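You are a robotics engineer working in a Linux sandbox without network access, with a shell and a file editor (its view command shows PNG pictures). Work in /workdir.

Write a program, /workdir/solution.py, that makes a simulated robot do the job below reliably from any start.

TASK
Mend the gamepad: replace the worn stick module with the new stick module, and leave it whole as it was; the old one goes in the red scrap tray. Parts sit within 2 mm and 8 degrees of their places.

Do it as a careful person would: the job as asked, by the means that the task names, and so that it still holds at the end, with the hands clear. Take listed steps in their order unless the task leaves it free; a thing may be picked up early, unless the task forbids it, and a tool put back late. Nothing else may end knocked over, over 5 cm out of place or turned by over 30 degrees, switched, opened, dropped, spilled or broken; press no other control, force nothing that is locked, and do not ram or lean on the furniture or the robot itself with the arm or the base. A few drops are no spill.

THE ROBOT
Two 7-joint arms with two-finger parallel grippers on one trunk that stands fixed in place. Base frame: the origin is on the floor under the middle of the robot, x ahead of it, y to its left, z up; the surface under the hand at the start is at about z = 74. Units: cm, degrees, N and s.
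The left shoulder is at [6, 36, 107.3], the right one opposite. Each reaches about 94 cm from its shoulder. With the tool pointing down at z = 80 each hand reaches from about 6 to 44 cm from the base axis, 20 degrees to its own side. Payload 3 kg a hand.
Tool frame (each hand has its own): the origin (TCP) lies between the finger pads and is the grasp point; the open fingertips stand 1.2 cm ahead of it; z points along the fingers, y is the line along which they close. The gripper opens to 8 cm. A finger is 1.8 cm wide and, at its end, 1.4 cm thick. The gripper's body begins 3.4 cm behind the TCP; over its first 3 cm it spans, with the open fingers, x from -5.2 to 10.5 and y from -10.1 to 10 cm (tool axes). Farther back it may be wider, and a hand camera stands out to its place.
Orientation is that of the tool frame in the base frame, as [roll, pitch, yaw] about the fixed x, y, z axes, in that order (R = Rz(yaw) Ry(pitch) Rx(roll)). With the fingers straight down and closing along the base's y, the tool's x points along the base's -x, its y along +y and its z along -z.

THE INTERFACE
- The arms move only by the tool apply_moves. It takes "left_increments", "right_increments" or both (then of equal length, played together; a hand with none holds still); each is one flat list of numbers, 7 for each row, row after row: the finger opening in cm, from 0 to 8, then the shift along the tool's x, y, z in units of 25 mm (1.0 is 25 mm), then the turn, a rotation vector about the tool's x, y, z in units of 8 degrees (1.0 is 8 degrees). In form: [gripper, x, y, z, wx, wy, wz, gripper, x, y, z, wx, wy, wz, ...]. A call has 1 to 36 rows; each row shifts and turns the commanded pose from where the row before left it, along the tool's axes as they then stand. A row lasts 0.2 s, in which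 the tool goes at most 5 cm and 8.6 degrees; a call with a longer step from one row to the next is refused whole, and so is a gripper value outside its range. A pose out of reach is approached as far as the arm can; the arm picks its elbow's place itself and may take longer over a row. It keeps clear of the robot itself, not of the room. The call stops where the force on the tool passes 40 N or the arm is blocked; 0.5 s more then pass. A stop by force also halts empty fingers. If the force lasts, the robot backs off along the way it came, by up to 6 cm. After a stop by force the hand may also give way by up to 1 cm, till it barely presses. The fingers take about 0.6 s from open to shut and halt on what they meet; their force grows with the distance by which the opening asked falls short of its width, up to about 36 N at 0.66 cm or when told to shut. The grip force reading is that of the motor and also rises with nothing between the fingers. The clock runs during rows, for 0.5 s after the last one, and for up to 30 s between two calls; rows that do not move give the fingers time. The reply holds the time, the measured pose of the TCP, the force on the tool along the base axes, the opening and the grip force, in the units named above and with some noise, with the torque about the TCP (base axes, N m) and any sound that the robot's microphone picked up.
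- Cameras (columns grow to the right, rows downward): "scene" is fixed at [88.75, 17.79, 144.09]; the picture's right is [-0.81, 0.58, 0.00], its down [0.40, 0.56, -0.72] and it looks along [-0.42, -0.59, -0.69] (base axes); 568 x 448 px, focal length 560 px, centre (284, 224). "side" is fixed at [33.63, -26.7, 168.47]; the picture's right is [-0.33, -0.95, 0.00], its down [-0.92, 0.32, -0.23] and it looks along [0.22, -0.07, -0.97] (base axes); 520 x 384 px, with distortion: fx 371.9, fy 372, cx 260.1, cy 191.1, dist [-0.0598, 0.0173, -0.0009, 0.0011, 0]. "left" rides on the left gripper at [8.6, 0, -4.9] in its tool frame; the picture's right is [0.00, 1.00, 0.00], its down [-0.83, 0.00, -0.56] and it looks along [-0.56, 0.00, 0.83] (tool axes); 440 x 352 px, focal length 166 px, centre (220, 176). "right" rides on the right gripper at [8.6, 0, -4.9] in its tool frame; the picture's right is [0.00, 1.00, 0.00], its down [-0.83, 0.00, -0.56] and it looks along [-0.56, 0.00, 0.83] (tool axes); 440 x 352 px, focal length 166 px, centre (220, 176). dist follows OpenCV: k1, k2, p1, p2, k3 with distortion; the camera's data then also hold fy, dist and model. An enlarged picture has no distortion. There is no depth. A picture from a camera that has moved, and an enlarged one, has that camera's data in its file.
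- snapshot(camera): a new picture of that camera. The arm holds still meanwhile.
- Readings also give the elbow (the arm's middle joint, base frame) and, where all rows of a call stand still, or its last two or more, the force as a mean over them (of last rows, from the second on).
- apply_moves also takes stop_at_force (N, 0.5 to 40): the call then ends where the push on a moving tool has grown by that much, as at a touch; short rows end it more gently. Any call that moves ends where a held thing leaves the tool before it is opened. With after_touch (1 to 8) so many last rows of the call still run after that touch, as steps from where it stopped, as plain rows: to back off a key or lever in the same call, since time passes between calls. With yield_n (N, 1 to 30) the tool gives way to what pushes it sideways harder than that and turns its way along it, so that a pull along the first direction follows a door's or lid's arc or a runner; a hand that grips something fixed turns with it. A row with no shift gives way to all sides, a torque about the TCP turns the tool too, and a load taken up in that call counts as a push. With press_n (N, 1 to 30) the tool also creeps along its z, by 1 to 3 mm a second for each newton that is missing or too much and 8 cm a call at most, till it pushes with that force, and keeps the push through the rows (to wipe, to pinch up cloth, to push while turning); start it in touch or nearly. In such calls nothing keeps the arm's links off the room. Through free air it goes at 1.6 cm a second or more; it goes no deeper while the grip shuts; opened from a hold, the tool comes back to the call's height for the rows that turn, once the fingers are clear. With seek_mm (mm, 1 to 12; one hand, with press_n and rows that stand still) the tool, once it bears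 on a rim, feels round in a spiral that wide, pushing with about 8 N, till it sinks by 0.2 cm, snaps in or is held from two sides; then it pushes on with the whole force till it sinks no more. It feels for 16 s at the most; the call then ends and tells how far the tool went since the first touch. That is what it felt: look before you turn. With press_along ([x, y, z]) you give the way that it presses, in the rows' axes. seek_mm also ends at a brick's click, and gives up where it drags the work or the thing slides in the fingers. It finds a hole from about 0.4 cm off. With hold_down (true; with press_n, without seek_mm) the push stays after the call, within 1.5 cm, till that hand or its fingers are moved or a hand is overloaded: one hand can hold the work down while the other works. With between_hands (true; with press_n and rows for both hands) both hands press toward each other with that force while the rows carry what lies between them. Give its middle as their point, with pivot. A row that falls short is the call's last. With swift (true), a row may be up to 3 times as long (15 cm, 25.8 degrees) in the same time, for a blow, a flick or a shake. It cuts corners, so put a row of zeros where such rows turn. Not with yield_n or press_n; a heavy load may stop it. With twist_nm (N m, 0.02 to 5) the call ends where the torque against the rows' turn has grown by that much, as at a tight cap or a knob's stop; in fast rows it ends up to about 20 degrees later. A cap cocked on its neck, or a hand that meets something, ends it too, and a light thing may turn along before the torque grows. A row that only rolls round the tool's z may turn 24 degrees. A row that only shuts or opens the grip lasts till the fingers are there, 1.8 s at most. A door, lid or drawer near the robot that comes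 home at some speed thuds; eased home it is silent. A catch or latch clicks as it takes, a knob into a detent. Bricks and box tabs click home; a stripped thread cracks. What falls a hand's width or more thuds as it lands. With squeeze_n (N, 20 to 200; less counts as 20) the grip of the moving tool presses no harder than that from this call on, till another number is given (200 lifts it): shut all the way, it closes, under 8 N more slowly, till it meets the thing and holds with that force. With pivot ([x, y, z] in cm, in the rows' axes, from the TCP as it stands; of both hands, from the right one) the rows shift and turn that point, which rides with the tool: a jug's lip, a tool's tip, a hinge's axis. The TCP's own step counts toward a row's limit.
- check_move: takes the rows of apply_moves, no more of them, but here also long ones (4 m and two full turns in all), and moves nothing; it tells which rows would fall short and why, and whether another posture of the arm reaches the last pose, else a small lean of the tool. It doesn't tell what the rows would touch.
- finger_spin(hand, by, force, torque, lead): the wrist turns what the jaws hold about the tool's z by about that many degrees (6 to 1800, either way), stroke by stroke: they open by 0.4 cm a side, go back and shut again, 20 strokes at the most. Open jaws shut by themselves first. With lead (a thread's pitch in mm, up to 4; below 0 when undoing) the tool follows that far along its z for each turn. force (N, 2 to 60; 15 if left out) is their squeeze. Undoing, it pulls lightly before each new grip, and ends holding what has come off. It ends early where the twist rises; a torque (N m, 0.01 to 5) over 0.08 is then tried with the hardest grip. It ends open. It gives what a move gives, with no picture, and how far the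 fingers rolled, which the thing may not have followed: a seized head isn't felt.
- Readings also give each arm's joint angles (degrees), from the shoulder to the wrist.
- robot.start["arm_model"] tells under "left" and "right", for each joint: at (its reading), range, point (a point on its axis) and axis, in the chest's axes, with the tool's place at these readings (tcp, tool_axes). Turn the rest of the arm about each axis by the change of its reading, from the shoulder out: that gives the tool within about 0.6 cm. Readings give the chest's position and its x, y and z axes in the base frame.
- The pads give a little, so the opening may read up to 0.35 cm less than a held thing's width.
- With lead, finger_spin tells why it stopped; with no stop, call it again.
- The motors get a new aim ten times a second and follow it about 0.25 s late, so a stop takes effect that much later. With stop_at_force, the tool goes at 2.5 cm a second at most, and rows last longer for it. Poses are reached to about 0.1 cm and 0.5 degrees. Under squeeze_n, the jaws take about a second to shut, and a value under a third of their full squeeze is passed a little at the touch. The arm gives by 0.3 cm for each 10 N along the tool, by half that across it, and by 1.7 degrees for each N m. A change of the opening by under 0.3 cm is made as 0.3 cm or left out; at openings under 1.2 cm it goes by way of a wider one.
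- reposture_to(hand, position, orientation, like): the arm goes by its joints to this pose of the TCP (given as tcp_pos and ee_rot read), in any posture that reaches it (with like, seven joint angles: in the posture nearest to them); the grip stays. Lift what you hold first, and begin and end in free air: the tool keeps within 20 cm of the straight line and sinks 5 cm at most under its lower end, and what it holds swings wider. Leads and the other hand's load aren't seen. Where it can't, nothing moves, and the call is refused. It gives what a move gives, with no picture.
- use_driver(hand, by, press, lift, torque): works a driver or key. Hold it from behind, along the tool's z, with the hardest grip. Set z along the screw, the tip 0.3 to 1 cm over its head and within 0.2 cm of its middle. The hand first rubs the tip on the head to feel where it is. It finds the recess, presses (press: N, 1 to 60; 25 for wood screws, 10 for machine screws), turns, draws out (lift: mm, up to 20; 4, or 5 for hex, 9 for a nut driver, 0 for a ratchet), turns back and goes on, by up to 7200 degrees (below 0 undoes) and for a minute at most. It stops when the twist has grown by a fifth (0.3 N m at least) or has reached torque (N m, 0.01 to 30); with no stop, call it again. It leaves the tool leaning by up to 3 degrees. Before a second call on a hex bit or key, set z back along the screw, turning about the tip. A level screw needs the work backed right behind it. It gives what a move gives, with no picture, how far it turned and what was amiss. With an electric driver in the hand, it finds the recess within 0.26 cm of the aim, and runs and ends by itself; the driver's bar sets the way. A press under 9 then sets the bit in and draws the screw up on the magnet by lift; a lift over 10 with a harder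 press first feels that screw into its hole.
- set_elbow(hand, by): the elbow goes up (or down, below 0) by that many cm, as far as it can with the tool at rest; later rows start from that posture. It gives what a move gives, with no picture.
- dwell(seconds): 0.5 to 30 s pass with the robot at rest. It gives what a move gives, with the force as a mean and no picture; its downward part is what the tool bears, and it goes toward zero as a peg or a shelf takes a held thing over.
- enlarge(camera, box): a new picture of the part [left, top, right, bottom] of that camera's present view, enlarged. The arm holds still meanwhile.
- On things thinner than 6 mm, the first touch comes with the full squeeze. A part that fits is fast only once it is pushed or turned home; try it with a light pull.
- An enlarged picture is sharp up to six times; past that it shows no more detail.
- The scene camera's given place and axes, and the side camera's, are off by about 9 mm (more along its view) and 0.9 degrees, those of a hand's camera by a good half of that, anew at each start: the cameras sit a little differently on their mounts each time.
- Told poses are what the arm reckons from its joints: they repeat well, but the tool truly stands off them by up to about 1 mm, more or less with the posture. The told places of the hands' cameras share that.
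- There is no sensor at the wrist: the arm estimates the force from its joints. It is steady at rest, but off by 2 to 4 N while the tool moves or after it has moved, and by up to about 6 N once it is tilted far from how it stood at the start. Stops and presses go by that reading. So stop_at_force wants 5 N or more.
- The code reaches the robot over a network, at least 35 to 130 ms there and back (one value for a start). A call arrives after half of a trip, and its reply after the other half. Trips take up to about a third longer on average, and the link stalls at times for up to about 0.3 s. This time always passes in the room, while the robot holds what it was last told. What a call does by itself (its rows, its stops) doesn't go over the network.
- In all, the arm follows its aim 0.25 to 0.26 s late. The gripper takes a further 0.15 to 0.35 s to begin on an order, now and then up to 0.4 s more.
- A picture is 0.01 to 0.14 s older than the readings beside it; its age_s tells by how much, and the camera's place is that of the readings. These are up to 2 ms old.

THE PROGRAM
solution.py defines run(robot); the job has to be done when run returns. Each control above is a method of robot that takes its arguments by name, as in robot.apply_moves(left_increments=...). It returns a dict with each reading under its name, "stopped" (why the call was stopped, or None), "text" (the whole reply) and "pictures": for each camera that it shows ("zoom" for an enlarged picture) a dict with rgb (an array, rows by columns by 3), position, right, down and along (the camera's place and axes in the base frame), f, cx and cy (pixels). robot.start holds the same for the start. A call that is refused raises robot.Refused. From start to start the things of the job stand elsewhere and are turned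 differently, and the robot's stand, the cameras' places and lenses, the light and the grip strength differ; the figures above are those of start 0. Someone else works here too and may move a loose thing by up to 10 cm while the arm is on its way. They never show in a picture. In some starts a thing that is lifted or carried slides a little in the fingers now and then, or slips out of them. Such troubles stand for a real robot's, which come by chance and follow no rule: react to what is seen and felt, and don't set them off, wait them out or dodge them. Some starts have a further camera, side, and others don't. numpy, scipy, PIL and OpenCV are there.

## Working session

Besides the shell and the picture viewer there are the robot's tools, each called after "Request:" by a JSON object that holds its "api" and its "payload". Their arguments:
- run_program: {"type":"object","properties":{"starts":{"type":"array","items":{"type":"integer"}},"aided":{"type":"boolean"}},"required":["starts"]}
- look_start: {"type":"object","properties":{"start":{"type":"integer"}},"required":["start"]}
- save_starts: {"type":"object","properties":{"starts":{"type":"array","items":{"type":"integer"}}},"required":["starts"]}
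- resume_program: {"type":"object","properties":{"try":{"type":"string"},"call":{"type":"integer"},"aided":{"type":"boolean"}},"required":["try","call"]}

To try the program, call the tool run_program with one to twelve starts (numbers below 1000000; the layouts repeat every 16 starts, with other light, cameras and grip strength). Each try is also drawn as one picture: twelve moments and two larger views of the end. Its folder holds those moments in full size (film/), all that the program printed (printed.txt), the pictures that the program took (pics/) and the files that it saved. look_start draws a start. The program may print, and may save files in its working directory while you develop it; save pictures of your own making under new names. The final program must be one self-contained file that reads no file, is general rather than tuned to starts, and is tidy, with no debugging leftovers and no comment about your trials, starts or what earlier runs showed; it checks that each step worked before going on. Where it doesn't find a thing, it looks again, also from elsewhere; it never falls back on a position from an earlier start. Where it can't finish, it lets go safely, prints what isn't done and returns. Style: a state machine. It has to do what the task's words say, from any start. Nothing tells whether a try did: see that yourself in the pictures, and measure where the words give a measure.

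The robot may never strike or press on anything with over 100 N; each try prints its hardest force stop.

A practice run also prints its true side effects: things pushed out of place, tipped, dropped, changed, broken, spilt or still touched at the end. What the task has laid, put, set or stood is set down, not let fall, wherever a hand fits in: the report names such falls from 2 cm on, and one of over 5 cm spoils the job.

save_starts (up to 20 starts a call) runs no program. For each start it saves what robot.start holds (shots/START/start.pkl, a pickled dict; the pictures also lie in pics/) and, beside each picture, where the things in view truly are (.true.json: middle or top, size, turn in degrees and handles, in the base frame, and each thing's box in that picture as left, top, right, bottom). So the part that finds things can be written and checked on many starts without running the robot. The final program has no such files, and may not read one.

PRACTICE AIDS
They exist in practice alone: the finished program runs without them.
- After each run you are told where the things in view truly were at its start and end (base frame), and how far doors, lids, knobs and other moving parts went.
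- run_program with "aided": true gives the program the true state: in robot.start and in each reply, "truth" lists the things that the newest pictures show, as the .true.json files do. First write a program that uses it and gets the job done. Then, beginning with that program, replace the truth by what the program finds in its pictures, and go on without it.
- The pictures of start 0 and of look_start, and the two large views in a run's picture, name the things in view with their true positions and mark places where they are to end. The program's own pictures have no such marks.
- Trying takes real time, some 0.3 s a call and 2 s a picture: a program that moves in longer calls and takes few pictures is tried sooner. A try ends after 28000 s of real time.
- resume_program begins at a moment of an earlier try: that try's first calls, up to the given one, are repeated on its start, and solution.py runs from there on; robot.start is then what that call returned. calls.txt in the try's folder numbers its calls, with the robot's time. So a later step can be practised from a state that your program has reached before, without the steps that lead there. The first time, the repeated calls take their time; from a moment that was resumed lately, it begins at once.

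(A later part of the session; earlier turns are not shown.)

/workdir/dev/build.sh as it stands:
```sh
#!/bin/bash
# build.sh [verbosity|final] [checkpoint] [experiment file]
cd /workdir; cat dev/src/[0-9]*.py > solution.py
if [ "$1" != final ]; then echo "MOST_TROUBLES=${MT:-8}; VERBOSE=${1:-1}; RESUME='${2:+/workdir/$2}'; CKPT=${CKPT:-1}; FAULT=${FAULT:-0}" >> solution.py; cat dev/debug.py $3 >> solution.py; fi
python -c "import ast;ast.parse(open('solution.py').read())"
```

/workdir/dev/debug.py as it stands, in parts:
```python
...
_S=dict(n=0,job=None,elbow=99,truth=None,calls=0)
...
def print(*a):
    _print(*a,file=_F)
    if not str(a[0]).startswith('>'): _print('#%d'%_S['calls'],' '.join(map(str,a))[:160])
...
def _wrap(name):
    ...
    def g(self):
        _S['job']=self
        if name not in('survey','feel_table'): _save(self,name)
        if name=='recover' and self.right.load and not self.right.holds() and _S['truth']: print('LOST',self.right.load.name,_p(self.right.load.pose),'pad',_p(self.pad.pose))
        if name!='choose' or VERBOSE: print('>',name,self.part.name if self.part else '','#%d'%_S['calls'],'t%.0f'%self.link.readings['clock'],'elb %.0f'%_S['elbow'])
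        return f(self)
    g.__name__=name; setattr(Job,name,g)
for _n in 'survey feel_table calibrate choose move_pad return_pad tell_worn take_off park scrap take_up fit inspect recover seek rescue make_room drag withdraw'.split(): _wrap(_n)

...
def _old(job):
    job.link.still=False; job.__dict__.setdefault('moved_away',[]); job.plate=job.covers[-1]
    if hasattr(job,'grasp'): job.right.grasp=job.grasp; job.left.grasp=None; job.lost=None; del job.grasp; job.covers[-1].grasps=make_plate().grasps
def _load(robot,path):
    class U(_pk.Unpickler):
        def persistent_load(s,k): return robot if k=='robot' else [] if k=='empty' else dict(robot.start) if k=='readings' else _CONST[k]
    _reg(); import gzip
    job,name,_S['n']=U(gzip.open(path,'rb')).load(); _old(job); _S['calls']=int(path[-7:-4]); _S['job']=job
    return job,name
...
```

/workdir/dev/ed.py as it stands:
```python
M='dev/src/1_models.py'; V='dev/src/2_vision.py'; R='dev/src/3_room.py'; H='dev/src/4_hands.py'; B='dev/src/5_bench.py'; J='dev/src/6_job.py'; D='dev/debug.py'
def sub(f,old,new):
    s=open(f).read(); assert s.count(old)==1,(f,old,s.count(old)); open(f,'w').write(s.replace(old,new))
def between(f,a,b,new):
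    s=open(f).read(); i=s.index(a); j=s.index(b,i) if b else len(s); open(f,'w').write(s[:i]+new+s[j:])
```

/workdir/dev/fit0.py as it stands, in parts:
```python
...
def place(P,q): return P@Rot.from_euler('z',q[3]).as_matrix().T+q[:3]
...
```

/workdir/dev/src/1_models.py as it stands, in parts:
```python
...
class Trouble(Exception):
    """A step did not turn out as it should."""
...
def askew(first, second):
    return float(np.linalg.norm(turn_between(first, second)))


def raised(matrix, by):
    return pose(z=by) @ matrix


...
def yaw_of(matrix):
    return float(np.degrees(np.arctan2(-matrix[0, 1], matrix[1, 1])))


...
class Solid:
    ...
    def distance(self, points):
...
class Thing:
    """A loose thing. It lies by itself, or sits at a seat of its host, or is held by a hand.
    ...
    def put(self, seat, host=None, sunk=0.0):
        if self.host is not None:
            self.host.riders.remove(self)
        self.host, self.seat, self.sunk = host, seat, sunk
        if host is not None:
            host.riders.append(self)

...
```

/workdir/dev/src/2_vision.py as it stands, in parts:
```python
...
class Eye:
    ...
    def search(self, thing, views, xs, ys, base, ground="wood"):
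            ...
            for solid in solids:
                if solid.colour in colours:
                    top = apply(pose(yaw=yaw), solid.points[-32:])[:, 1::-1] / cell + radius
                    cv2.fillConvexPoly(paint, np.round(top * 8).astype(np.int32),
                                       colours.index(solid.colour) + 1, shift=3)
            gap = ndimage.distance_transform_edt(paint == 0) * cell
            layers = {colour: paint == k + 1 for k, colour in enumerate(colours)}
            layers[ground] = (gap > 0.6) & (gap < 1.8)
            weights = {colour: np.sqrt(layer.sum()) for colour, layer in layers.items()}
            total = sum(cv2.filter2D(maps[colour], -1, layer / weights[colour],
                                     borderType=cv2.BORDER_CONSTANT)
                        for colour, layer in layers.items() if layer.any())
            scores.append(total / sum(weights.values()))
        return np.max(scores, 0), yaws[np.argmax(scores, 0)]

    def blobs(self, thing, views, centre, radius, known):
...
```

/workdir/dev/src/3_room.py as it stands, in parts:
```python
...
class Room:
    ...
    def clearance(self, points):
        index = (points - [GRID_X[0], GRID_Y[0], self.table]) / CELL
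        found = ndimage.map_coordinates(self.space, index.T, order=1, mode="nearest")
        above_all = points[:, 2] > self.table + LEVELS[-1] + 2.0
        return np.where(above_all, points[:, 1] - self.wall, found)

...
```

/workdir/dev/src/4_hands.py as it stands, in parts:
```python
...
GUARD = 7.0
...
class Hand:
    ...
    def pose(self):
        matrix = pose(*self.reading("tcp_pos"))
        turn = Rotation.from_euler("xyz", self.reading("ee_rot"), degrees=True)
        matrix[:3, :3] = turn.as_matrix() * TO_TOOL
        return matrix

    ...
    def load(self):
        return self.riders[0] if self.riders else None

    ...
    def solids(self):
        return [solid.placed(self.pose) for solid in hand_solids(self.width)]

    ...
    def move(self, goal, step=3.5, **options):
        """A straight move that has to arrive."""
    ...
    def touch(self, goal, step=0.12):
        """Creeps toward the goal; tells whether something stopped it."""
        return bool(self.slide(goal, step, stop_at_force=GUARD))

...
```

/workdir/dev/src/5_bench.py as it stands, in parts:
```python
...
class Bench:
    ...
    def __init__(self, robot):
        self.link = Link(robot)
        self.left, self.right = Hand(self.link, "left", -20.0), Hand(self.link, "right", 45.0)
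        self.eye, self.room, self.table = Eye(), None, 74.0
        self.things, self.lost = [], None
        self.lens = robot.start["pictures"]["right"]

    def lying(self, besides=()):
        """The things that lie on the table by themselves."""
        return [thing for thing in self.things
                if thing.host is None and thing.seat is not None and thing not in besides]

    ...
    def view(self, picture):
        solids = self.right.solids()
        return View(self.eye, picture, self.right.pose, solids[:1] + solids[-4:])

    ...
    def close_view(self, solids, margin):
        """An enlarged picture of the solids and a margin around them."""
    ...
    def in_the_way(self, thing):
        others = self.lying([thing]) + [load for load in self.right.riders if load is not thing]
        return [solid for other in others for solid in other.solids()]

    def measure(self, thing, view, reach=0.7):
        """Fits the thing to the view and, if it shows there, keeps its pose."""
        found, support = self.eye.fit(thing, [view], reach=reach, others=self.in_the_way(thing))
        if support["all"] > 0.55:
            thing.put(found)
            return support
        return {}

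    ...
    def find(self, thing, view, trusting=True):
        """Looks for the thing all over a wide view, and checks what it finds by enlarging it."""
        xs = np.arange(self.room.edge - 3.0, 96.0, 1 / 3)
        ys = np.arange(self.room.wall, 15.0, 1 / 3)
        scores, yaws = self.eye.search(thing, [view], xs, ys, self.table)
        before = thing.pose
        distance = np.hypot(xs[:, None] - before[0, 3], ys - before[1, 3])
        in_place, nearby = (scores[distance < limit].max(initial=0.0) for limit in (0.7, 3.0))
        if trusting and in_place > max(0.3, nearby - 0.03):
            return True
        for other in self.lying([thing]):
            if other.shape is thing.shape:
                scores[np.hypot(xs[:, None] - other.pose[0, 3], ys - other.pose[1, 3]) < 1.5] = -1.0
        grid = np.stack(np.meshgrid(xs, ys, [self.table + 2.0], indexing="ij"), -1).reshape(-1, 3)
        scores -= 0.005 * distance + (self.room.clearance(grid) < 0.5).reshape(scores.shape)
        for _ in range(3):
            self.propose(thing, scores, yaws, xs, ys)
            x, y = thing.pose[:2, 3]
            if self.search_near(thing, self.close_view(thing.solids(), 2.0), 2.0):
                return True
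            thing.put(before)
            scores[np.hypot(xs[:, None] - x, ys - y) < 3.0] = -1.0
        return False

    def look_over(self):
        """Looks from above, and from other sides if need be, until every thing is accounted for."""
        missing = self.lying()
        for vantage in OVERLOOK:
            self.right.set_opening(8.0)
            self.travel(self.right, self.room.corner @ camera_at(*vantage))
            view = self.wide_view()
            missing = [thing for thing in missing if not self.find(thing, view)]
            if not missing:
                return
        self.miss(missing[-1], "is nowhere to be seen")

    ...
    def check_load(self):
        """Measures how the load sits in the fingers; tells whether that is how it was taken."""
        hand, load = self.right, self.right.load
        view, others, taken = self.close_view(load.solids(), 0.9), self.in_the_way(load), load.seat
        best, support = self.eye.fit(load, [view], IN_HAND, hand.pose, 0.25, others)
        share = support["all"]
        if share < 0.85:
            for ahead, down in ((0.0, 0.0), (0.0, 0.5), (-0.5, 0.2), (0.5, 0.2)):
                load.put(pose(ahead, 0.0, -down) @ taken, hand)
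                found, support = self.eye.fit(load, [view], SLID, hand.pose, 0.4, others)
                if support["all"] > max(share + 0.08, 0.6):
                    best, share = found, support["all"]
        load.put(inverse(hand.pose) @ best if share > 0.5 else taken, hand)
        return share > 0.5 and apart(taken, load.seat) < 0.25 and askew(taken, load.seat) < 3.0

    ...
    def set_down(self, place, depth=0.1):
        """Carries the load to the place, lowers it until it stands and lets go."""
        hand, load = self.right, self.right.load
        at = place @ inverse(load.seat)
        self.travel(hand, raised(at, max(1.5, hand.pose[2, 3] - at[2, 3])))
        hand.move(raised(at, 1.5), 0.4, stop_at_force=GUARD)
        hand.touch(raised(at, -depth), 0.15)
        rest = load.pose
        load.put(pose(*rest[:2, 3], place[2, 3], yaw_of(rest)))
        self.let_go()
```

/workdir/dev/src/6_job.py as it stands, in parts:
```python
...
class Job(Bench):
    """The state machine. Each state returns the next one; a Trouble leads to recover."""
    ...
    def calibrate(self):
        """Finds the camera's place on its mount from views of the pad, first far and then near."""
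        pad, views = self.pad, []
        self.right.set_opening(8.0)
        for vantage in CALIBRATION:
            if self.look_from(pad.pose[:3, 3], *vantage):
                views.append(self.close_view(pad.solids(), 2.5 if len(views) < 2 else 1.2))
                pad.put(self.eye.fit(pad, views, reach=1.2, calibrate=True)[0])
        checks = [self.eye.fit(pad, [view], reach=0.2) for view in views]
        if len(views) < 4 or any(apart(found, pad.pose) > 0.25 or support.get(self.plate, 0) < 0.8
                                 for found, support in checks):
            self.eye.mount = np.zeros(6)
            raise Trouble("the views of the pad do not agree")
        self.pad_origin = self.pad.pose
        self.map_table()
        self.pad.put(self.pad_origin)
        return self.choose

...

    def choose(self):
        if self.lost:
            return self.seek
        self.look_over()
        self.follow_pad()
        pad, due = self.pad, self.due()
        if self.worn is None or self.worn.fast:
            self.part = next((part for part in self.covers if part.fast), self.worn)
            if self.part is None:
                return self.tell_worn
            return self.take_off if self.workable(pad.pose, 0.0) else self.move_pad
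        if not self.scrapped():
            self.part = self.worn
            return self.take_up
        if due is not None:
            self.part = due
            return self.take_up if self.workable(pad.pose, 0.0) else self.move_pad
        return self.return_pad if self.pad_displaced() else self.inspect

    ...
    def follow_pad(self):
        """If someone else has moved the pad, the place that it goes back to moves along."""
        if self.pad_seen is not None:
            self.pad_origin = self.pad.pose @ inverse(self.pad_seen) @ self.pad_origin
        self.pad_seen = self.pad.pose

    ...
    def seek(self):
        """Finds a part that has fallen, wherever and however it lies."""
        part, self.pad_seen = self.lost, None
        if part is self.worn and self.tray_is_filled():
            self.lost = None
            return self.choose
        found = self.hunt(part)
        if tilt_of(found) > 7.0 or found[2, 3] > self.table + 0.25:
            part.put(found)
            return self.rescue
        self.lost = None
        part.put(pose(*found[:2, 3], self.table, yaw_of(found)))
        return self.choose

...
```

```bash
cd /workdir; cp -r dev/src dev/src_v2b; python - <<'E'
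exec(open('dev/ed.py').read())
sub(V,"""            weights = {colour: np.sqrt(layer.sum()) for colour, layer in layers.items()}
            total = sum(cv2.filter2D(maps[colour], -1, layer / weights[colour],
                                     borderType=cv2.BORDER_CONSTANT)
                        for colour, layer in layers.items() if layer.any())
""","""            weights = {colour: np.sqrt(layer.sum()) for colour, layer in layers.items()}
            # Bare ground alone must not make a match.
            weights[ground] = min(weights[ground], sum(weights[colour] for colour in colours))
            total = sum(cv2.filter2D(maps[colour], -1, layer * weights[colour] / layer.sum(),
                                     borderType=cv2.BORDER_CONSTANT)
                        for colour, layer in layers.items() if layer.any())
""")
E
time python dev/exp/trust.py 'runs/105_start*' 2>&1 | tail -70
```

```text
start105 244 left cap 0.00 0.00
start105 294 left cap 0.00 0.00
start105 314 left cap 0.00 0.00
start105 368 left cap 0.00 0.00
start105 404 new module 0.21 0.21
start105 404 left cap 0.00 0.00
start105 450 left cap 0.00 0.00
start105 493 left cap 0.00 0.00
start105 529 left cap 0.00 0.00
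start105 570 left cap 0.00 0.00
start106 281 right cap 0.00 0.00
start106 330 right cap 0.00 0.00
start106 343 right cap 0.00 0.00
start106 402 right cap 0.00 0.00
start106 448 right cap 0.00 0.00
start106 571 right cap 0.00 0.00
start106 611 right cap 0.00 0.00
start106 650 right cap 0.00 0.00
start108 1016 worn module 0.00 0.00
start108 1092 worn module 0.00 0.00
start108 1164 worn module 0.00 0.00
start108 357 worn module 0.00 0.00
start108 432 worn module 0.00 0.00
start108 504 worn module 0.00 0.00
start108 579 worn module 0.00 0.00
start110 1062 new module 0.04 0.04
start110 1062 right cap 0.00 0.00
start110 1124 new module 0.11 0.11
start110 1124 right cap 0.00 0.00
start110 216 right cap 0.00 0.00
start110 266 right cap 0.00 0.00
start110 280 right cap 0.00 0.00
start110 340 right cap 0.00 0.00
start110 376 new module 0.04 0.04
start110 376 right cap 0.00 0.00
start110 436 new module 0.15 0.15
start110 436 right cap 0.00 0.00
start110 498 new module 0.05 0.05
start110 498 right cap 0.00 0.00
start110 560 new module 0.05 0.05
start110 560 right cap 0.00 0.00
start113 317 new module 0.05 0.05
start114 210 left cap 0.59 0.62
start114 297 left cap 0.56 0.59
start114 345 left cap 0.57 0.60
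start114 421 left cap 0.57 0.60
start114 464 left cap 0.56 0.59
start114 511 left cap 0.58 0.61
start114 547 left cap 0.57 0.61
start114 596 left cap 0.57 0.62
start115 292 left cap 0.00 0.00
start115 342 left cap 0.00 0.00
start115 358 left cap 0.00 0.00
start115 467 left cap 0.00 0.00
start115 505 new module 0.19 0.19
start115 505 left cap 0.00 0.00
start115 550 left cap 0.00 0.00
start115 599 left cap 0.00 0.00
start115 619 left cap 0.00 0.00
holder       n=156 own [0.56 0.57 0.6 ] elsewhere max [0.21 0.24 0.24] median -0.11
tray         n=156 own [0.68 0.73 0.81] elsewhere max [0.22 0.23 0.24] median -0.15
cap          n=247 own [0.   0.   0.54] elsewhere max [0.28 0.65 0.66] median -0.00
disc         n= 93 own [0.57 0.59 0.66] elsewhere max [0.67 0.71 0.72] median -0.00
gamepad      n= 57 own [0.36 0.4  0.48] elsewhere max [0.11 0.13 0.14] median -0.33
faceplate    n= 23 own [0.68 0.68 0.72] elsewhere max [0.2  0.28 0.29] median -0.15
new module   n= 10 own [0.04 0.04 0.08] elsewhere max [0.3  0.31 0.31] median -0.01
worn module  n=  7 own [0. 0. 0.] elsewhere max [0.5  0.52 0.53] median -0.00
real	1m42.581s
user	1m39.546s
sys	0m2.711s
```

```bash
cd /workdir; python - <<'E'
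exec(open('dev/ed.py').read())
sub(B,"""        if trusting and in_place > max(0.3, nearby - 0.03):
            return True
        for other in self.lying([thing]):
            if other.shape is thing.shape:
                scores[np.hypot(xs[:, None] - other.pose[0, 3], ys - other.pose[1, 3]) < 1.5] = -1.0
        grid = np.stack(np.meshgrid(xs, ys, [self.table + 2.0], indexing="ij"), -1).reshape(-1, 3)
        scores -= 0.005 * distance + (self.room.clearance(grid) < 0.5).reshape(scores.shape)
""","""        if trusting and (in_place > max(0.3, nearby - 0.03)
                         or self.measure(thing, self.close_view(thing.solids(), 2.0))):
            return True
        grid = np.stack(np.meshgrid(xs, ys, [self.table + 0.5], indexing="ij"), -1).reshape(-1, 3)
        gaps = [self.room.clearance(grid + [0.0, 0.0, 1.5]),
                *(solid.distance(grid) for solid in self.in_the_way(thing))]
        scores -= 0.005 * distance + (np.min(gaps, 0) < 0.5).reshape(scores.shape)
""")
sub(B,"""        self.things, self.lost = [], None
""","""        self.things, self.felt, self.lost = [], [], None
""")
sub(B,"""        \"\"\"The things that lie on the table by themselves.\"\"\"
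        return [thing for thing in self.things
""","""        \"\"\"The things that lie on the table by themselves, and what has only been felt there.\"\"\"
        return [thing for thing in self.things + self.felt
""")
sub(B,"""        missing = self.lying()
        for vantage""","""        self.felt = []
        missing = self.lying()
        for vantage""")
sub(B,"""        hand.move(raised(at, 1.5), 0.4, stop_at_force=GUARD)
        hand.touch(raised(at, -depth), 0.15)
        rest = load.pose
""","""        if not hand.touch(raised(at, 1.5), 0.4):
            hand.touch(raised(at, -depth), 0.15)
        rest = load.pose
        if rest[2, 3] > place[2, 3] + 0.4 + depth * 2 + 0.5 * len(self.felt):
            self.felt.append(Thing("obstacle", load.shape, 0))
            self.felt[-1].put(place)
            raise Trouble(f"something lies under the {load.name}")
""")
s=open(J).read()
s=s.replace("return self.choose","return self.take_stock")
open(J,'w').write(s)
sub(J,"""    def choose(self):
        if self.lost:
            return self.seek
        self.look_over()
        self.follow_pad()
""","""    def take_stock(self):
        if self.lost:
            return self.seek
        self.look_over()
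        return self.choose

    def choose(self):
        self.follow_pad()
""")
sub(J,"""        part.put(pose(*found[:2, 3], self.table, yaw_of(found)))
        return self.take_stock""","""        part.put(pose(*found[:2, 3], self.table, yaw_of(found)))
        return self.choose""")
sub(D,"calibrate choose move_pad","calibrate take_stock choose move_pad")
sub(D,"if name not in('survey','feel_table'): _save","if name not in('survey','feel_table','choose'): _save")
sub(D,"if name!='choose' or VERBOSE: print","if name!='choose' and (name!='take_stock' or VERBOSE): print")
sub(D,"job.link.still=False; ","job.link.still=False; job.__dict__.setdefault('felt',[]); ")
sub(D,"job,name,_S['n']=U(gzip.open(path,'rb')).load(); _old(job);","job,name,_S['n']=U(gzip.open(path,'rb')).load(); _old(job); name={'choose':'take_stock'}.get(name,name);")
E
grep -n "take_stock\|self.choose" dev/src/6_job.py | wc -l; dev/build.sh 1 runs/105_start115/ck_599.pkl; ls dev/exp | tail -5; cat dev/src/3_room.py | sed -n 55,90p
```

```text
13
e40.py
e41.py
e42.py
e43.py
trust.py
        """The table's edge toward the robot: the farthest step in colour that runs right across.

        Unlike a seam in the wood, it has the wall's colour before it at its right end.
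        """
        xs = np.arange(GRID_X[0], max(limit, GRID_X[0] + 5.0), 0.25)
        plan = view.from_above(view.rgb, xs, np.arange(-52.0, -5.0, 0.5), self.table)
        steps = np.abs(np.log(plan[3:] + 6.0) - np.log(plan[:-3] + 6.0)).sum(2)
        across = np.percentile(ndimage.maximum_filter1d(steps, 3, axis=0), 35, axis=1)
        end = log_colours(plan[:, 2:12]).mean(1)
        change = [np.abs(end[k + 3:k + 11].mean(0) - end[max(k - 8, 0):k + 1].mean(0)).sum()
                  for k in range(len(across))]
        scores = np.minimum(across, 0.55) * np.minimum(change, 0.45)
        return xs[np.flatnonzero(scores >= min(0.13, scores.max()))[-1]]

    def leaflet(self, height):
        """A bound on the height beyond the foot of the leaflet, which leans back from it."""
        span = (GRID_Y > self.wall + 8.0) & (GRID_Y < self.wall + 42.0)
        tall = (height > 3.0) & (GRID_X > self.edge + 30.0)[:, None]
        slope, foot = theilslopes(GRID_X[np.argmax(tall[:, span], 0)], GRID_Y[span])[:2]
        beyond = GRID_X[:, None] - (foot - CELL + slope * GRID_Y)
        return np.where((beyond > 0.0) & (GRID_Y < self.wall + 49.0), beyond / LEAFLET_LEAN, np.inf)

    def clearance(self, points):
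        index = (points - [GRID_X[0], GRID_Y[0], self.table]) / CELL
        found = ndimage.map_coordinates(self.space, index.T, order=1, mode="nearest")
        above_all = points[:, 2] > self.table + LEVELS[-1] + 2.0
        return np.where(above_all, points[:, 1] - self.wall, found)

    def bare_around(self, points):
        """How far the bare table top reaches around each point."""
        index = (points[:, :2] - [GRID_X[0], GRID_Y[0]]) / CELL
        return ndimage.map_coordinates(self.bare, index.T, order=1)
```

Request:
{"api": "resume_program", "payload": {"try": "105_start115", "call": 599, "aided": true}}

```text
start 115: the program ran to its end; ended at 1175 s after 210 calls; force stops 0; side effects: none; picture: runs/106_start115/film.png
truly, at the start (base frame, cm): gamepad shell middle [67.4, -40.4, 75.9], turned -100.0 degrees; stick module middle [71.1, -18.0, 76.0], turned -96.0 degrees; faceplate middle [69.4, -40.7, 76.8], turned -100.0 degrees; thumb cap middle [68.8, -38.7, 78.1], turned -100.0 degrees; thumb cap middle [68.2, -42.4, 78.1], turned -100.0 degrees; direction disc middle [70.8, -36.1, 77.7], turned -100.0 degrees; red scrap tray top [59.5, -19.1, 74.4], turned -149.0 degrees; blue lead middle [51.2, 0.0, 74.3]; blue plug middle [62.4, -2.4, 74.6], turned -90.0 degrees; blue plug middle [62.4, 2.4, 74.6], turned -90.0 degrees; orange lead middle [51.2, 11.0, 74.3]; red scrap tray middle [59.5, -19.1, 75.0], turned 31.0 degrees; orange plug middle [62.4, 8.6, 74.5], turned -90.0 degrees; orange plug middle [62.4, 13.4, 74.5], turned -90.0 degrees; pink parts holder middle [71.1, -18.0, 74.5], turned -96.0 degrees; green lead middle [51.2, 22.0, 74.3]
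truly, at the end (base frame, cm): gamepad shell middle [68.0, -40.8, 75.9], turned -101.0 degrees; stick module middle [69.5, -39.1, 76.8], turned -101.0 degrees; faceplate middle [70.0, -41.2, 76.8], turned -101.0 degrees; thumb cap middle [69.5, -39.1, 78.1], turned -101.0 degrees; thumb cap middle [68.7, -42.8, 78.1], turned -102.0 degrees; direction disc middle [71.5, -36.6, 77.7], turned -101.0 degrees; worn stick module middle [59.7, -19.2, 75.8], turned -99.0 degrees; red scrap tray top [59.5, -19.1, 74.4], turned -149.0 degrees; gamepad leaflet middle [87.5, -35.8, 87.3], turned -91.0 degrees; pink parts holder middle [71.1, -18.0, 74.5], turned -96.0 degrees; red scrap tray middle [59.5, -19.1, 75.0], turned 31.0 degrees; green lead middle [51.2, 22.0, 74.3]; orange lead middle [51.2, 11.0, 74.3]
end; elbow gap 20; cpu 9
```

```bash
cd /workdir; cat > dev/exp/e44.py <<'E'
_fs=Job.free_spot
def _fs2(self,part,*g,**k):
    if part is self.right.load and not _S.get('forced'):
        _S['forced']=1; cap=self.covers[0]; p=cap.pose
        cap.put(pose(0,9,0)@pose(-4,0,0)@p)
        return pose(p[0,3]+OFF[0],p[1,3]+OFF[1],self.table,yaw_of(self.pad.pose))
    return _fs(self,part,*g,**k)
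Job.free_spot=_fs2
OFF=(0.6,0.3)
E
dev/build.sh 1 runs/105_start115/ck_279.pkl dev/exp/e44.py
```

```text
(no output)
```

Request:
{"api": "resume_program", "payload": {"try": "105_start115", "call": 279, "aided": true}}

```text
start 115: the program ran to its end; ended at 1064 s after 446 calls; force stops 0; side effects: none; picture: runs/107_start115/film.png
truly, at the start (base frame, cm): gamepad shell middle [67.4, -40.4, 75.9], turned -100.0 degrees; stick module middle [71.1, -18.0, 76.0], turned -96.0 degrees; faceplate middle [69.4, -40.7, 76.8], turned -100.0 degrees; thumb cap middle [68.8, -38.7, 78.1], turned -100.0 degrees; thumb cap middle [68.2, -42.4, 78.1], turned -100.0 degrees; direction disc middle [70.8, -36.1, 77.7], turned -100.0 degrees; red scrap tray top [59.5, -19.1, 74.4], turned -149.0 degrees; blue lead middle [51.2, 0.0, 74.3]; blue plug middle [62.4, -2.4, 74.6], turned -90.0 degrees; blue plug middle [62.4, 2.4, 74.6], turned -90.0 degrees; orange lead middle [51.2, 11.0, 74.3]; red scrap tray middle [59.5, -19.1, 75.0], turned 31.0 degrees; orange plug middle [62.4, 8.6, 74.5], turned -90.0 degrees; orange plug middle [62.4, 13.4, 74.5], turned -90.0 degrees; pink parts holder middle [71.1, -18.0, 74.5], turned -96.0 degrees; green lead middle [51.2, 22.0, 74.3]
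truly, at the end (base frame, cm): gamepad shell middle [67.7, -40.3, 75.9], turned -101.0 degrees; stick module middle [69.2, -38.7, 76.8], turned -100.0 degrees; faceplate middle [69.7, -40.7, 76.8], turned -101.0 degrees; thumb cap middle [69.2, -38.7, 78.1], turned -101.0 degrees; thumb cap middle [68.4, -42.4, 78.1], turned -102.0 degrees; direction disc middle [71.2, -36.1, 77.7], turned -102.0 degrees; worn stick module middle [59.6, -18.9, 75.8], turned -100.0 degrees; red scrap tray top [59.5, -19.1, 74.4], turned -149.0 degrees; gamepad leaflet middle [87.5, -35.8, 87.3], turned -91.0 degrees; pink parts holder middle [71.1, -18.0, 74.5], turned -96.0 degrees; red scrap tray middle [59.5, -19.1, 75.0], turned 31.0 degrees; green lead middle [51.2, 22.0, 74.3]; orange lead middle [51.2, 11.0, 74.3]
#285 park: something lies under the direction disc
end; elbow gap 20; cpu 22
```

```bash
cd /workdir; head -40 runs/107_start115/log.txt | cut -c1-190
```

```text
> park direction disc #279 t429 elb 99
   f22 HAND direction disc (58.92 -31.39 78.79 y-99.2 t0.7) d [-0.03 -0.05  0.02] [-0.4  0.5 -0. ] direc 0.55 all 0.55 T[-0.  -0.1 -0.1] y-99.0 t0 
   f23 HAND direction disc (59.00 -31.50 78.61 y-98.8 t10.3) d [ 0.06  0.04 -0.16] [ 7.  -7.7 -0.1] direc 0.69 all 0.69 T[-0.1 -0.1  0.1] y-99.0 t0 
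   f24 HAND direction disc (58.94 -31.42 78.58 y-98.8 t10.0) d [0.13 0.08 0.28] [ 6.8 -7.6 -0. ] direc 0.69 all 0.69 T[ 0.  -0.1  0.1] y-99.0 t0 
   f25 HAND direction disc (59.18 -31.73 78.68 y-98.8 t11.1) d [-0.03 -0.01  0.27] [ 7.7 -8.2 -0.1] direc 0.65 all 0.65 T[-0.2  0.2 -0. ] y-99.0 t0 
   f26 HAND direction disc (58.85 -31.30 78.54 y-98.8 t9.6) d [ 0.29  0.23 -0.22] [ 6.5 -7.3 -0. ] direc 0.72 all 0.72 T[ 0.1 -0.3  0.1] y-99.0 t0 
   #285 r [47.95, -34.85, 77.55] [-179.7, 31.0, -57.0] F [-0.6, 0.6, 1.1] w 2.29 E [ 26 -37 133]  {} stopped in row 8 (right hand): TOUCH
park: something lies under the direction disc
> recover direction disc #285 t437 elb 21
> park direction disc #287 t442 elb 21
   f27 HAND direction disc (47.76 -34.60 81.36 y-99.2 t0.3) d [-0.    0.01  0.  ] [ 0.1 -0.2  0. ] direc 0.67 all 0.67 T[ 0.  -0.1  0. ] y-100.0 t11 
   f28 HAND direction disc (47.74 -34.58 81.36 y-99.2 t0.2) d [-0.02 -0.02 -0.  ] [ 0.1 -0.2  0. ] direc 0.69 all 0.69 T[ 0.1 -0.1  0. ] y-100.0 t11 
   f29 HAND direction disc (47.74 -34.54 81.01 y-97.5 t19.8) d [0.14 0.15 0.09] [-12.9  14.4  -0. ] direc 0.36 all 0.36 T[-0.  -0.   0.4] y-100.0 t11 
   f30 HAND direction disc (47.99 -34.93 81.06 y-98.0 t16.8) d [0.05 0.07 0.14] [-10.9  12.1  -0. ] direc 0.35 all 0.35 T[-0.3  0.3  0.3] y-100.0 t11 
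   f31 HAND direction disc (47.54 -34.30 81.33 y-99.1 t1.2) d [ 0.13  0.1  -0.11] [-0.6  0.5  0.1] direc 0.71 all 0.71 T[ 0.3 -0.4  0. ] y-100.0 t11 
   #296 r [47.57, -21.44, 75.93] [-179.9, 31.5, -102.1] F [-0.5, 0.9, 0.3] w 2.29 E [ 25 -28 133]  {} stopped in row 11 (right hand): TOUCH
   f32 fit direction disc (47.65 -21.35 74.14 y-144.2 t0.0) d [0.11 0.11 0.  ] [0. 0. 0.] direc 1.00 all 1.00 T[-0.1 -0.1 -0.2] y-144.0 t0 
> take_stock direction disc #300 t462 elb 21
   f33 fit right cap (43.17 -25.92 74.14 y-143.7 t0.0) d [0.02 0.01 0.  ] [0. 0. 0.] right 0.00 all 0.00 T[ 9.   2.3 -0.1] y-98.0 t0 
   f34 fit right cap (47.16 -34.71 74.14 y-143.7 t0.0) d [0.28 0.04 0.  ] [0. 0. 0.] right 0.96 all 0.96 T[-0.1 -0.1 -0.1] y-144.0 t0 
   f35 fit left cap (45.16 -29.51 74.14 y-98.8 t0.0) d [0.03 0.07 0.  ] [0. 0. 0.] left  0.00 all 0.00 T[ 1.9 -5.3 -0.1] y-144.0 t0 
   f36 fit left cap (52.25 -23.51 74.14 y-98.8 t0.0) d [ 0.05 -0.31  0.  ] [0. 0. 0.] left  0.98 all 0.98 T[-0.1 -0.1 -0.1] y-98.0 t0 
> take_off faceplate #315 t477 elb 21
   f37 fit gamepad (57.67 -36.15 74.14 y-99.3 t0.0) d [0.08 0.06 0.  ] [ 0.   0.  -0.1] gamep 0.36 facep 0.99 all 0.88 T[-0.1 -0.1  0.9] y-99.0 t0 
   #335 l [48.87, -29.83, 78.18] [-173.4, 27.2, 83.6] F [-1.9, 0.3, 2.7] w 7.97 E [ 26  12 116]  {} stopped in row 16 (left hand): TOUCH
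   #336 l [48.9, -29.88, 77.94] [-175.7, 27.2, 83.2] F [-12.7, 10.4, 26.6] w 7.74 E [ 26  12 116]  {'press_n': 26.0} 
   #337 r [57.5, -36.86, 78.85] [-179.7, 20.2, -99.3] F [-0.9, 0.4, -3.0] w 5.37 E [ 27 -35 132]  {} heard: pop
> park faceplate #345 t530 elb 21
   f38 HAND faceplate (57.71 -36.20 79.15 y-99.5 t0.1) d [ 0.04  0.01 -0.01] [ 0.1 -0.2 -0.1] facep 0.68 all 0.68 T[-0.1 -0.  -0.1] y-99.0 t0 
   f39 HAND faceplate (57.73 -36.10 79.12 y-99.4 t0.2) d [-0.07  0.02 -0.04] [ 0.2 -0.  -0.1] facep 0.69 all 0.69 T[-0.1 -0.1 -0. ] y-99.0 t0 
   f40 HAND faceplate (57.74 -36.09 79.12 y-99.4 t0.2) d [0.09 0.02 0.43] [ 0.2 -0.  -0.1] facep 0.69 all 0.69 T[-0.1 -0.1 -0. ] y-99.0 t0 
   f41 HAND faceplate (57.73 -36.12 79.13 y-99.4 t0.2) d [-0.45  0.02  0.32] [ 0.2 -0.1 -0.1] facep 0.69 all 0.69 T[-0.1 -0.1 -0. ] y-99.0 t0 
   f42 HAND faceplate (57.74 -36.08 79.12 y-99.4 t0.2) d [ 0.46  0.02 -0.03] [ 0.2 -0.  -0.1] facep 0.68 all 0.68 T[-0.1 -0.1 -0. ] y-99.0 t0 
   f43 fit faceplate (48.80 -12.18 74.14 y-144.3 t0.0) d [-0.01  0.03  0.  ] [ 0.   0.  -0.1] facep 0.93 all 0.93 T[-0.1  0.1 -0.2] y-144.0 t0 
> take_stock faceplate #357 t548 elb 21
> tell_worn  #369 t564 elb 21
   f44 fit gamepad (57.69 -36.16 74.14 y-99.6 t0.0) d [0.   0.01 0.  ] [ 0.   0.  -0.3] old m 0.00 gamep 0.96 old m 0.88 all 0.77 T[-0.  -0.1  0.9] y-100.0 t0 
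> take_stock  #374 t572 elb 21
> take_off worn module #379 t579 elb 21
   f45 fit gamepad (57.65 -36.11 74.14 y-99.6 t0.0) d [-0.04 -0.05  0.  ] [0.  0.  0.1] worn  0.45 gamep 0.89 old m 0.72 all 0.78 T[ 0.  -0.1  0.9] y-100.0 t0 
```

```bash
cd /workdir; python - <<'E'
import glob,re,collections
import numpy as np
out=[];n=collections.Counter()
for f in sorted(glob.glob('runs/*/log.txt')):
    r=int(f.split('/')[1].split('_')[0])
    if r<60: continue
    groups=[];cur=[]
    for l in open(f):
        m=re.match(r'\s+f\d+ HAND (.*?) \(.* t([\d.]+)\) d .* all ([\d.]+) (T\[.*\] y\S+ t(\S+))?',l)
        if m: cur.append((m[1],float(m[2]),float(m[3]),m[5]))
        elif cur: groups.append(cur);cur=[]
    for g in groups:
        n[g[0][0]]+=1
        share=g[0][2];best=g[0]
        for c in g[1:]:
            if c[2]>max(share+0.08,0.6): best,share=c,c[2]
        if best is not g[0] or share<0.6: out.append((f.split('/')[1],g[0][0],'first %.2f'%g[0][2],'best %.2f tilt %.0f'%(best[2],best[1]),'true tilt',best[3]))
print(n); print(len(out))
for o in out[:60]: print(*o)
E
```

```text
Counter({'direction disc': 76, 'faceplate': 67, 'new module': 65, 'left cap': 63, 'right cap': 60, 'gamepad': 1})
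17
060_start49 new module first 0.52 best 1.00 tilt 2 true tilt 0
069_start69 direction disc first 0.51 best 0.69 tilt 13 true tilt 0
069_start69 new module first 0.00 best 0.00 tilt 0 true tilt 90
069_start74 direction disc first 0.57 best 0.91 tilt 8 true tilt 0
073_start58 gamepad first 0.20 best 0.20 tilt 0 true tilt 8
073_start61 faceplate first 0.80 best 0.91 tilt 0 true tilt 0
073_start69 direction disc first 0.39 best 0.65 tilt 12 true tilt 0
082_start97 faceplate first 0.67 best 0.87 tilt 3 true tilt 2
105_start106 direction disc first 0.55 best 0.69 tilt 12 true tilt 0
105_start107 new module first 0.74 best 1.00 tilt 0 true tilt 0
105_start109 direction disc first 0.69 best 0.78 tilt 11 true tilt 0
105_start109 left cap first 0.70 best 1.00 tilt 0 true tilt 0
105_start109 right cap first 0.14 best 1.00 tilt 0 true tilt 0
105_start114 direction disc first 0.82 best 0.97 tilt 12 true tilt 0
105_start115 direction disc first 0.55 best 0.69 tilt 10 true tilt 0
106_start115 direction disc first 0.53 best 0.53 tilt 0 true tilt 0
107_start115 direction disc first 0.55 best 0.69 tilt 10 true tilt 0
```

```bash
cd /workdir; python - <<'E'
import cv2,glob,numpy as np
ims=[cv2.imread(glob.glob(p)[0]) for p in ('runs/107_start115/f022*','runs/107_start115/f023*')]
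cv2.imwrite('dev/view.jpg',cv2.resize(np.hstack(ims),None,fx=0.6,fy=0.6))
E
grep -h "HAND direction" runs/105_start1{06,09,14}/log.txt | cut -c1-150
```

```text
   f28 HAND direction disc (63.02 -27.99 78.60 y-92.2 t0.5) d [-0.06 -0.01  0.01] [-0.3  0.4 -0. ] direc 0.55 all 0.55 T[ 0.1 -0.   0.1] y-92.0 t0 
   f29 HAND direction disc (63.21 -28.26 78.45 y-91.5 t12.1) d [ 0.21  0.19 -0.14] [ 8.1 -9.1  0.1] direc 0.69 all 0.69 T[-0.1  0.2  0.2] y-92.0 t0 
   f30 HAND direction disc (62.98 -27.97 78.17 y-92.2 t1.6) d [0.06 0.07 0.04] [ 1.1 -1.2 -0. ] direc 0.45 all 0.45 T[ 0.1 -0.   0.5] y-92.0 t0 
   f31 HAND direction disc (63.28 -28.37 78.31 y-92.1 t3.5) d [ 0.02 -0.    0.09] [ 2.3 -2.8  0.1] direc 0.41 all 0.41 T[-0.2  0.3  0.3] y-92.0 t0 
   f32 HAND direction disc (62.92 -27.86 78.32 y-91.7 t10.9) d [ 0.22  0.24 -0.27] [ 7.4 -8.1  0. ] direc 0.72 all 0.72 T[ 0.2 -0.2  0.4] y-92.0 t0 
   f85 HAND direction disc (62.83 -27.83 78.69 y-92.9 t0.2) d [0.   0.04 0.  ] [0.1 0.4 0. ] direc 1.00 all 1.00 T[ 0.1 -0.1  0.1] y-93.0 t0 
   f14 HAND direction disc (45.33 -29.47 78.59 y-98.2 t0.4) d [-0.03 -0.03  0.01] [-0.2  0.3 -0. ] direc 0.69 all 0.69 T[-0.   0.1 -0. ] y-98.0 t0 
   f15 HAND direction disc (45.32 -29.47 78.39 y-97.7 t10.6) d [-0.03 -0.04 -0.19] [ 7.1 -7.9 -0. ] direc 0.78 all 0.78 T[0.  0.  0.2] y-98.0 t0 
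   f16 HAND direction disc (45.24 -29.36 78.35 y-97.7 t10.2) d [ 0.   -0.01  0.24] [ 6.8 -7.6 -0. ] direc 0.77 all 0.77 T[ 0.1 -0.1  0.2] y-98.0 t0 
   f17 HAND direction disc (46.07 -30.58 78.87 y-95.1 t26.8) d [0.67 0.6  0.65] [ 18.  -19.9  -0.2] direc 0.59 all 0.59 T[-0.7  1.  -0.3] y-98.0 t0 
   f18 HAND direction disc (45.36 -29.53 78.77 y-97.7 t9.6) d [0.42 0.37 0.2 ] [-6.4  7.1  0.1] direc 0.76 all 0.76 T[-0.1  0.2 -0.2] y-98.0 t0 
   f56 HAND direction disc (45.12 -29.22 78.63 y-98.1 t0.3) d [-0.08 -0.04  0.  ] [-0.1  0.3 -0. ] direc 0.98 all 0.98 T[-0.  0.  0.] y-96.0 t0 
   f80 HAND direction disc (55.67 -39.98 75.16 y0.5 t0.5) d [-0.06 -0.01  0.  ] [ 0.2  0.5 -0. ] direc 1.00 all 1.00 T[ 0.1  0.1 -0. ] y-37.0 t0 
   f84 HAND direction disc (45.26 -29.54 78.55 y-97.7 t1.5) d [ 0.14  0.01 -0.  ] [ 0.1 -1.3  0. ] direc 0.88 all 0.88 T[-0.1  0.2 -0.1] y-135.0 t1 
   f26 HAND direction disc (64.41 -28.10 78.64 y-108.2 t0.7) d [-0.03  0.01  0.  ] [-0.3  0.4 -0. ] direc 0.82 all 0.82 T[-0.   0.  -0.1] y-109.0 t0 
   f27 HAND direction disc (64.67 -28.73 79.08 y-107.6 t11.8) d [0.49 0.45 0.44] [-7.6  8.8 -0.1] direc 0.97 all 0.97 T[-0.3  0.7 -0.5] y-109.0 t0 
   f28 HAND direction disc (64.36 -28.04 78.37 y-107.5 t11.8) d [0.06 0.06 0.19] [ 7.9 -8.8 -0. ] direc 0.80 all 0.80 T[ 0.1 -0.1  0.2] y-109.0 t0 
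   f29 HAND direction disc (64.40 -28.16 78.70 y-108.0 t0.3) d [-0.27 -0.25  0.43] [-0.1 -0.3  0.1] direc 0.87 all 0.87 T[-0.   0.1 -0.1] y-109.0 t0 
   f30 HAND direction disc (64.51 -28.36 79.00 y-107.3 t14.5) d [0.59 0.54 0.37] [-9.4 10.9 -0.1] direc 0.90 all 0.90 T[-0.2  0.4 -0.4] y-109.0 t0 
   f67 HAND direction disc (69.54 -21.19 75.21 y-25.0 t0.3) d [0.03 0.   0.  ] [ 0.2 -0.2  0. ] direc 1.00 all 1.00 T[-0.  -0.  -0.1] y-161.0 t0 
   f71 HAND direction disc (64.10 -28.01 78.56 y-108.3 t0.3) d [-0.01  0.   -0.  ] [0.  0.2 0. ] direc 1.00 all 1.00 T[0. 0. 0.] y116.0 t0 
```

View /workdir/dev/view.jpg

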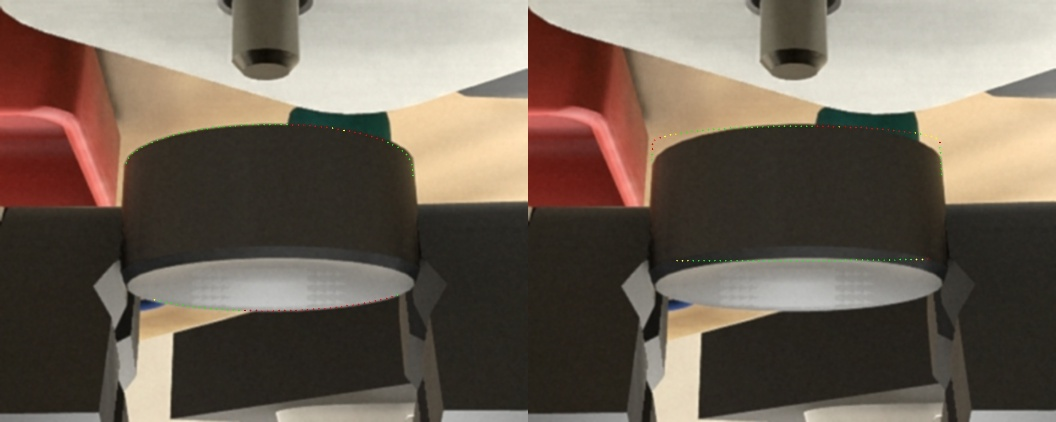

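```bash
cd /workdir; python - <<'E'
exec(open('dev/ed.py').read())
sub(B,"""                if support["all"] > max(share + 0.08, 0.6):
                    best, share = found, support["all"]
""","""                # Glare can pass for an edge, so a fit that turns the load needs more support.
                score = support["all"] - 0.015 * askew(load.pose, found)
                if score > max(share + 0.08, 0.6):
                    best, share = found, score
""")
E
FAULT=0.04 MT=12 dev/build.sh 1; cat > dev/sum.sh <<'E'
#!/bin/bash
# one line of troubles a try
for d in runs/$1_start*; do echo "$(basename $d): $(grep -v '^$' $d/printed.txt | cut -c1-90 | tr '\n' ';' | cut -c1-${2:-400})"; done
E
chmod +x dev/sum.sh
```

```text
(no output)
```

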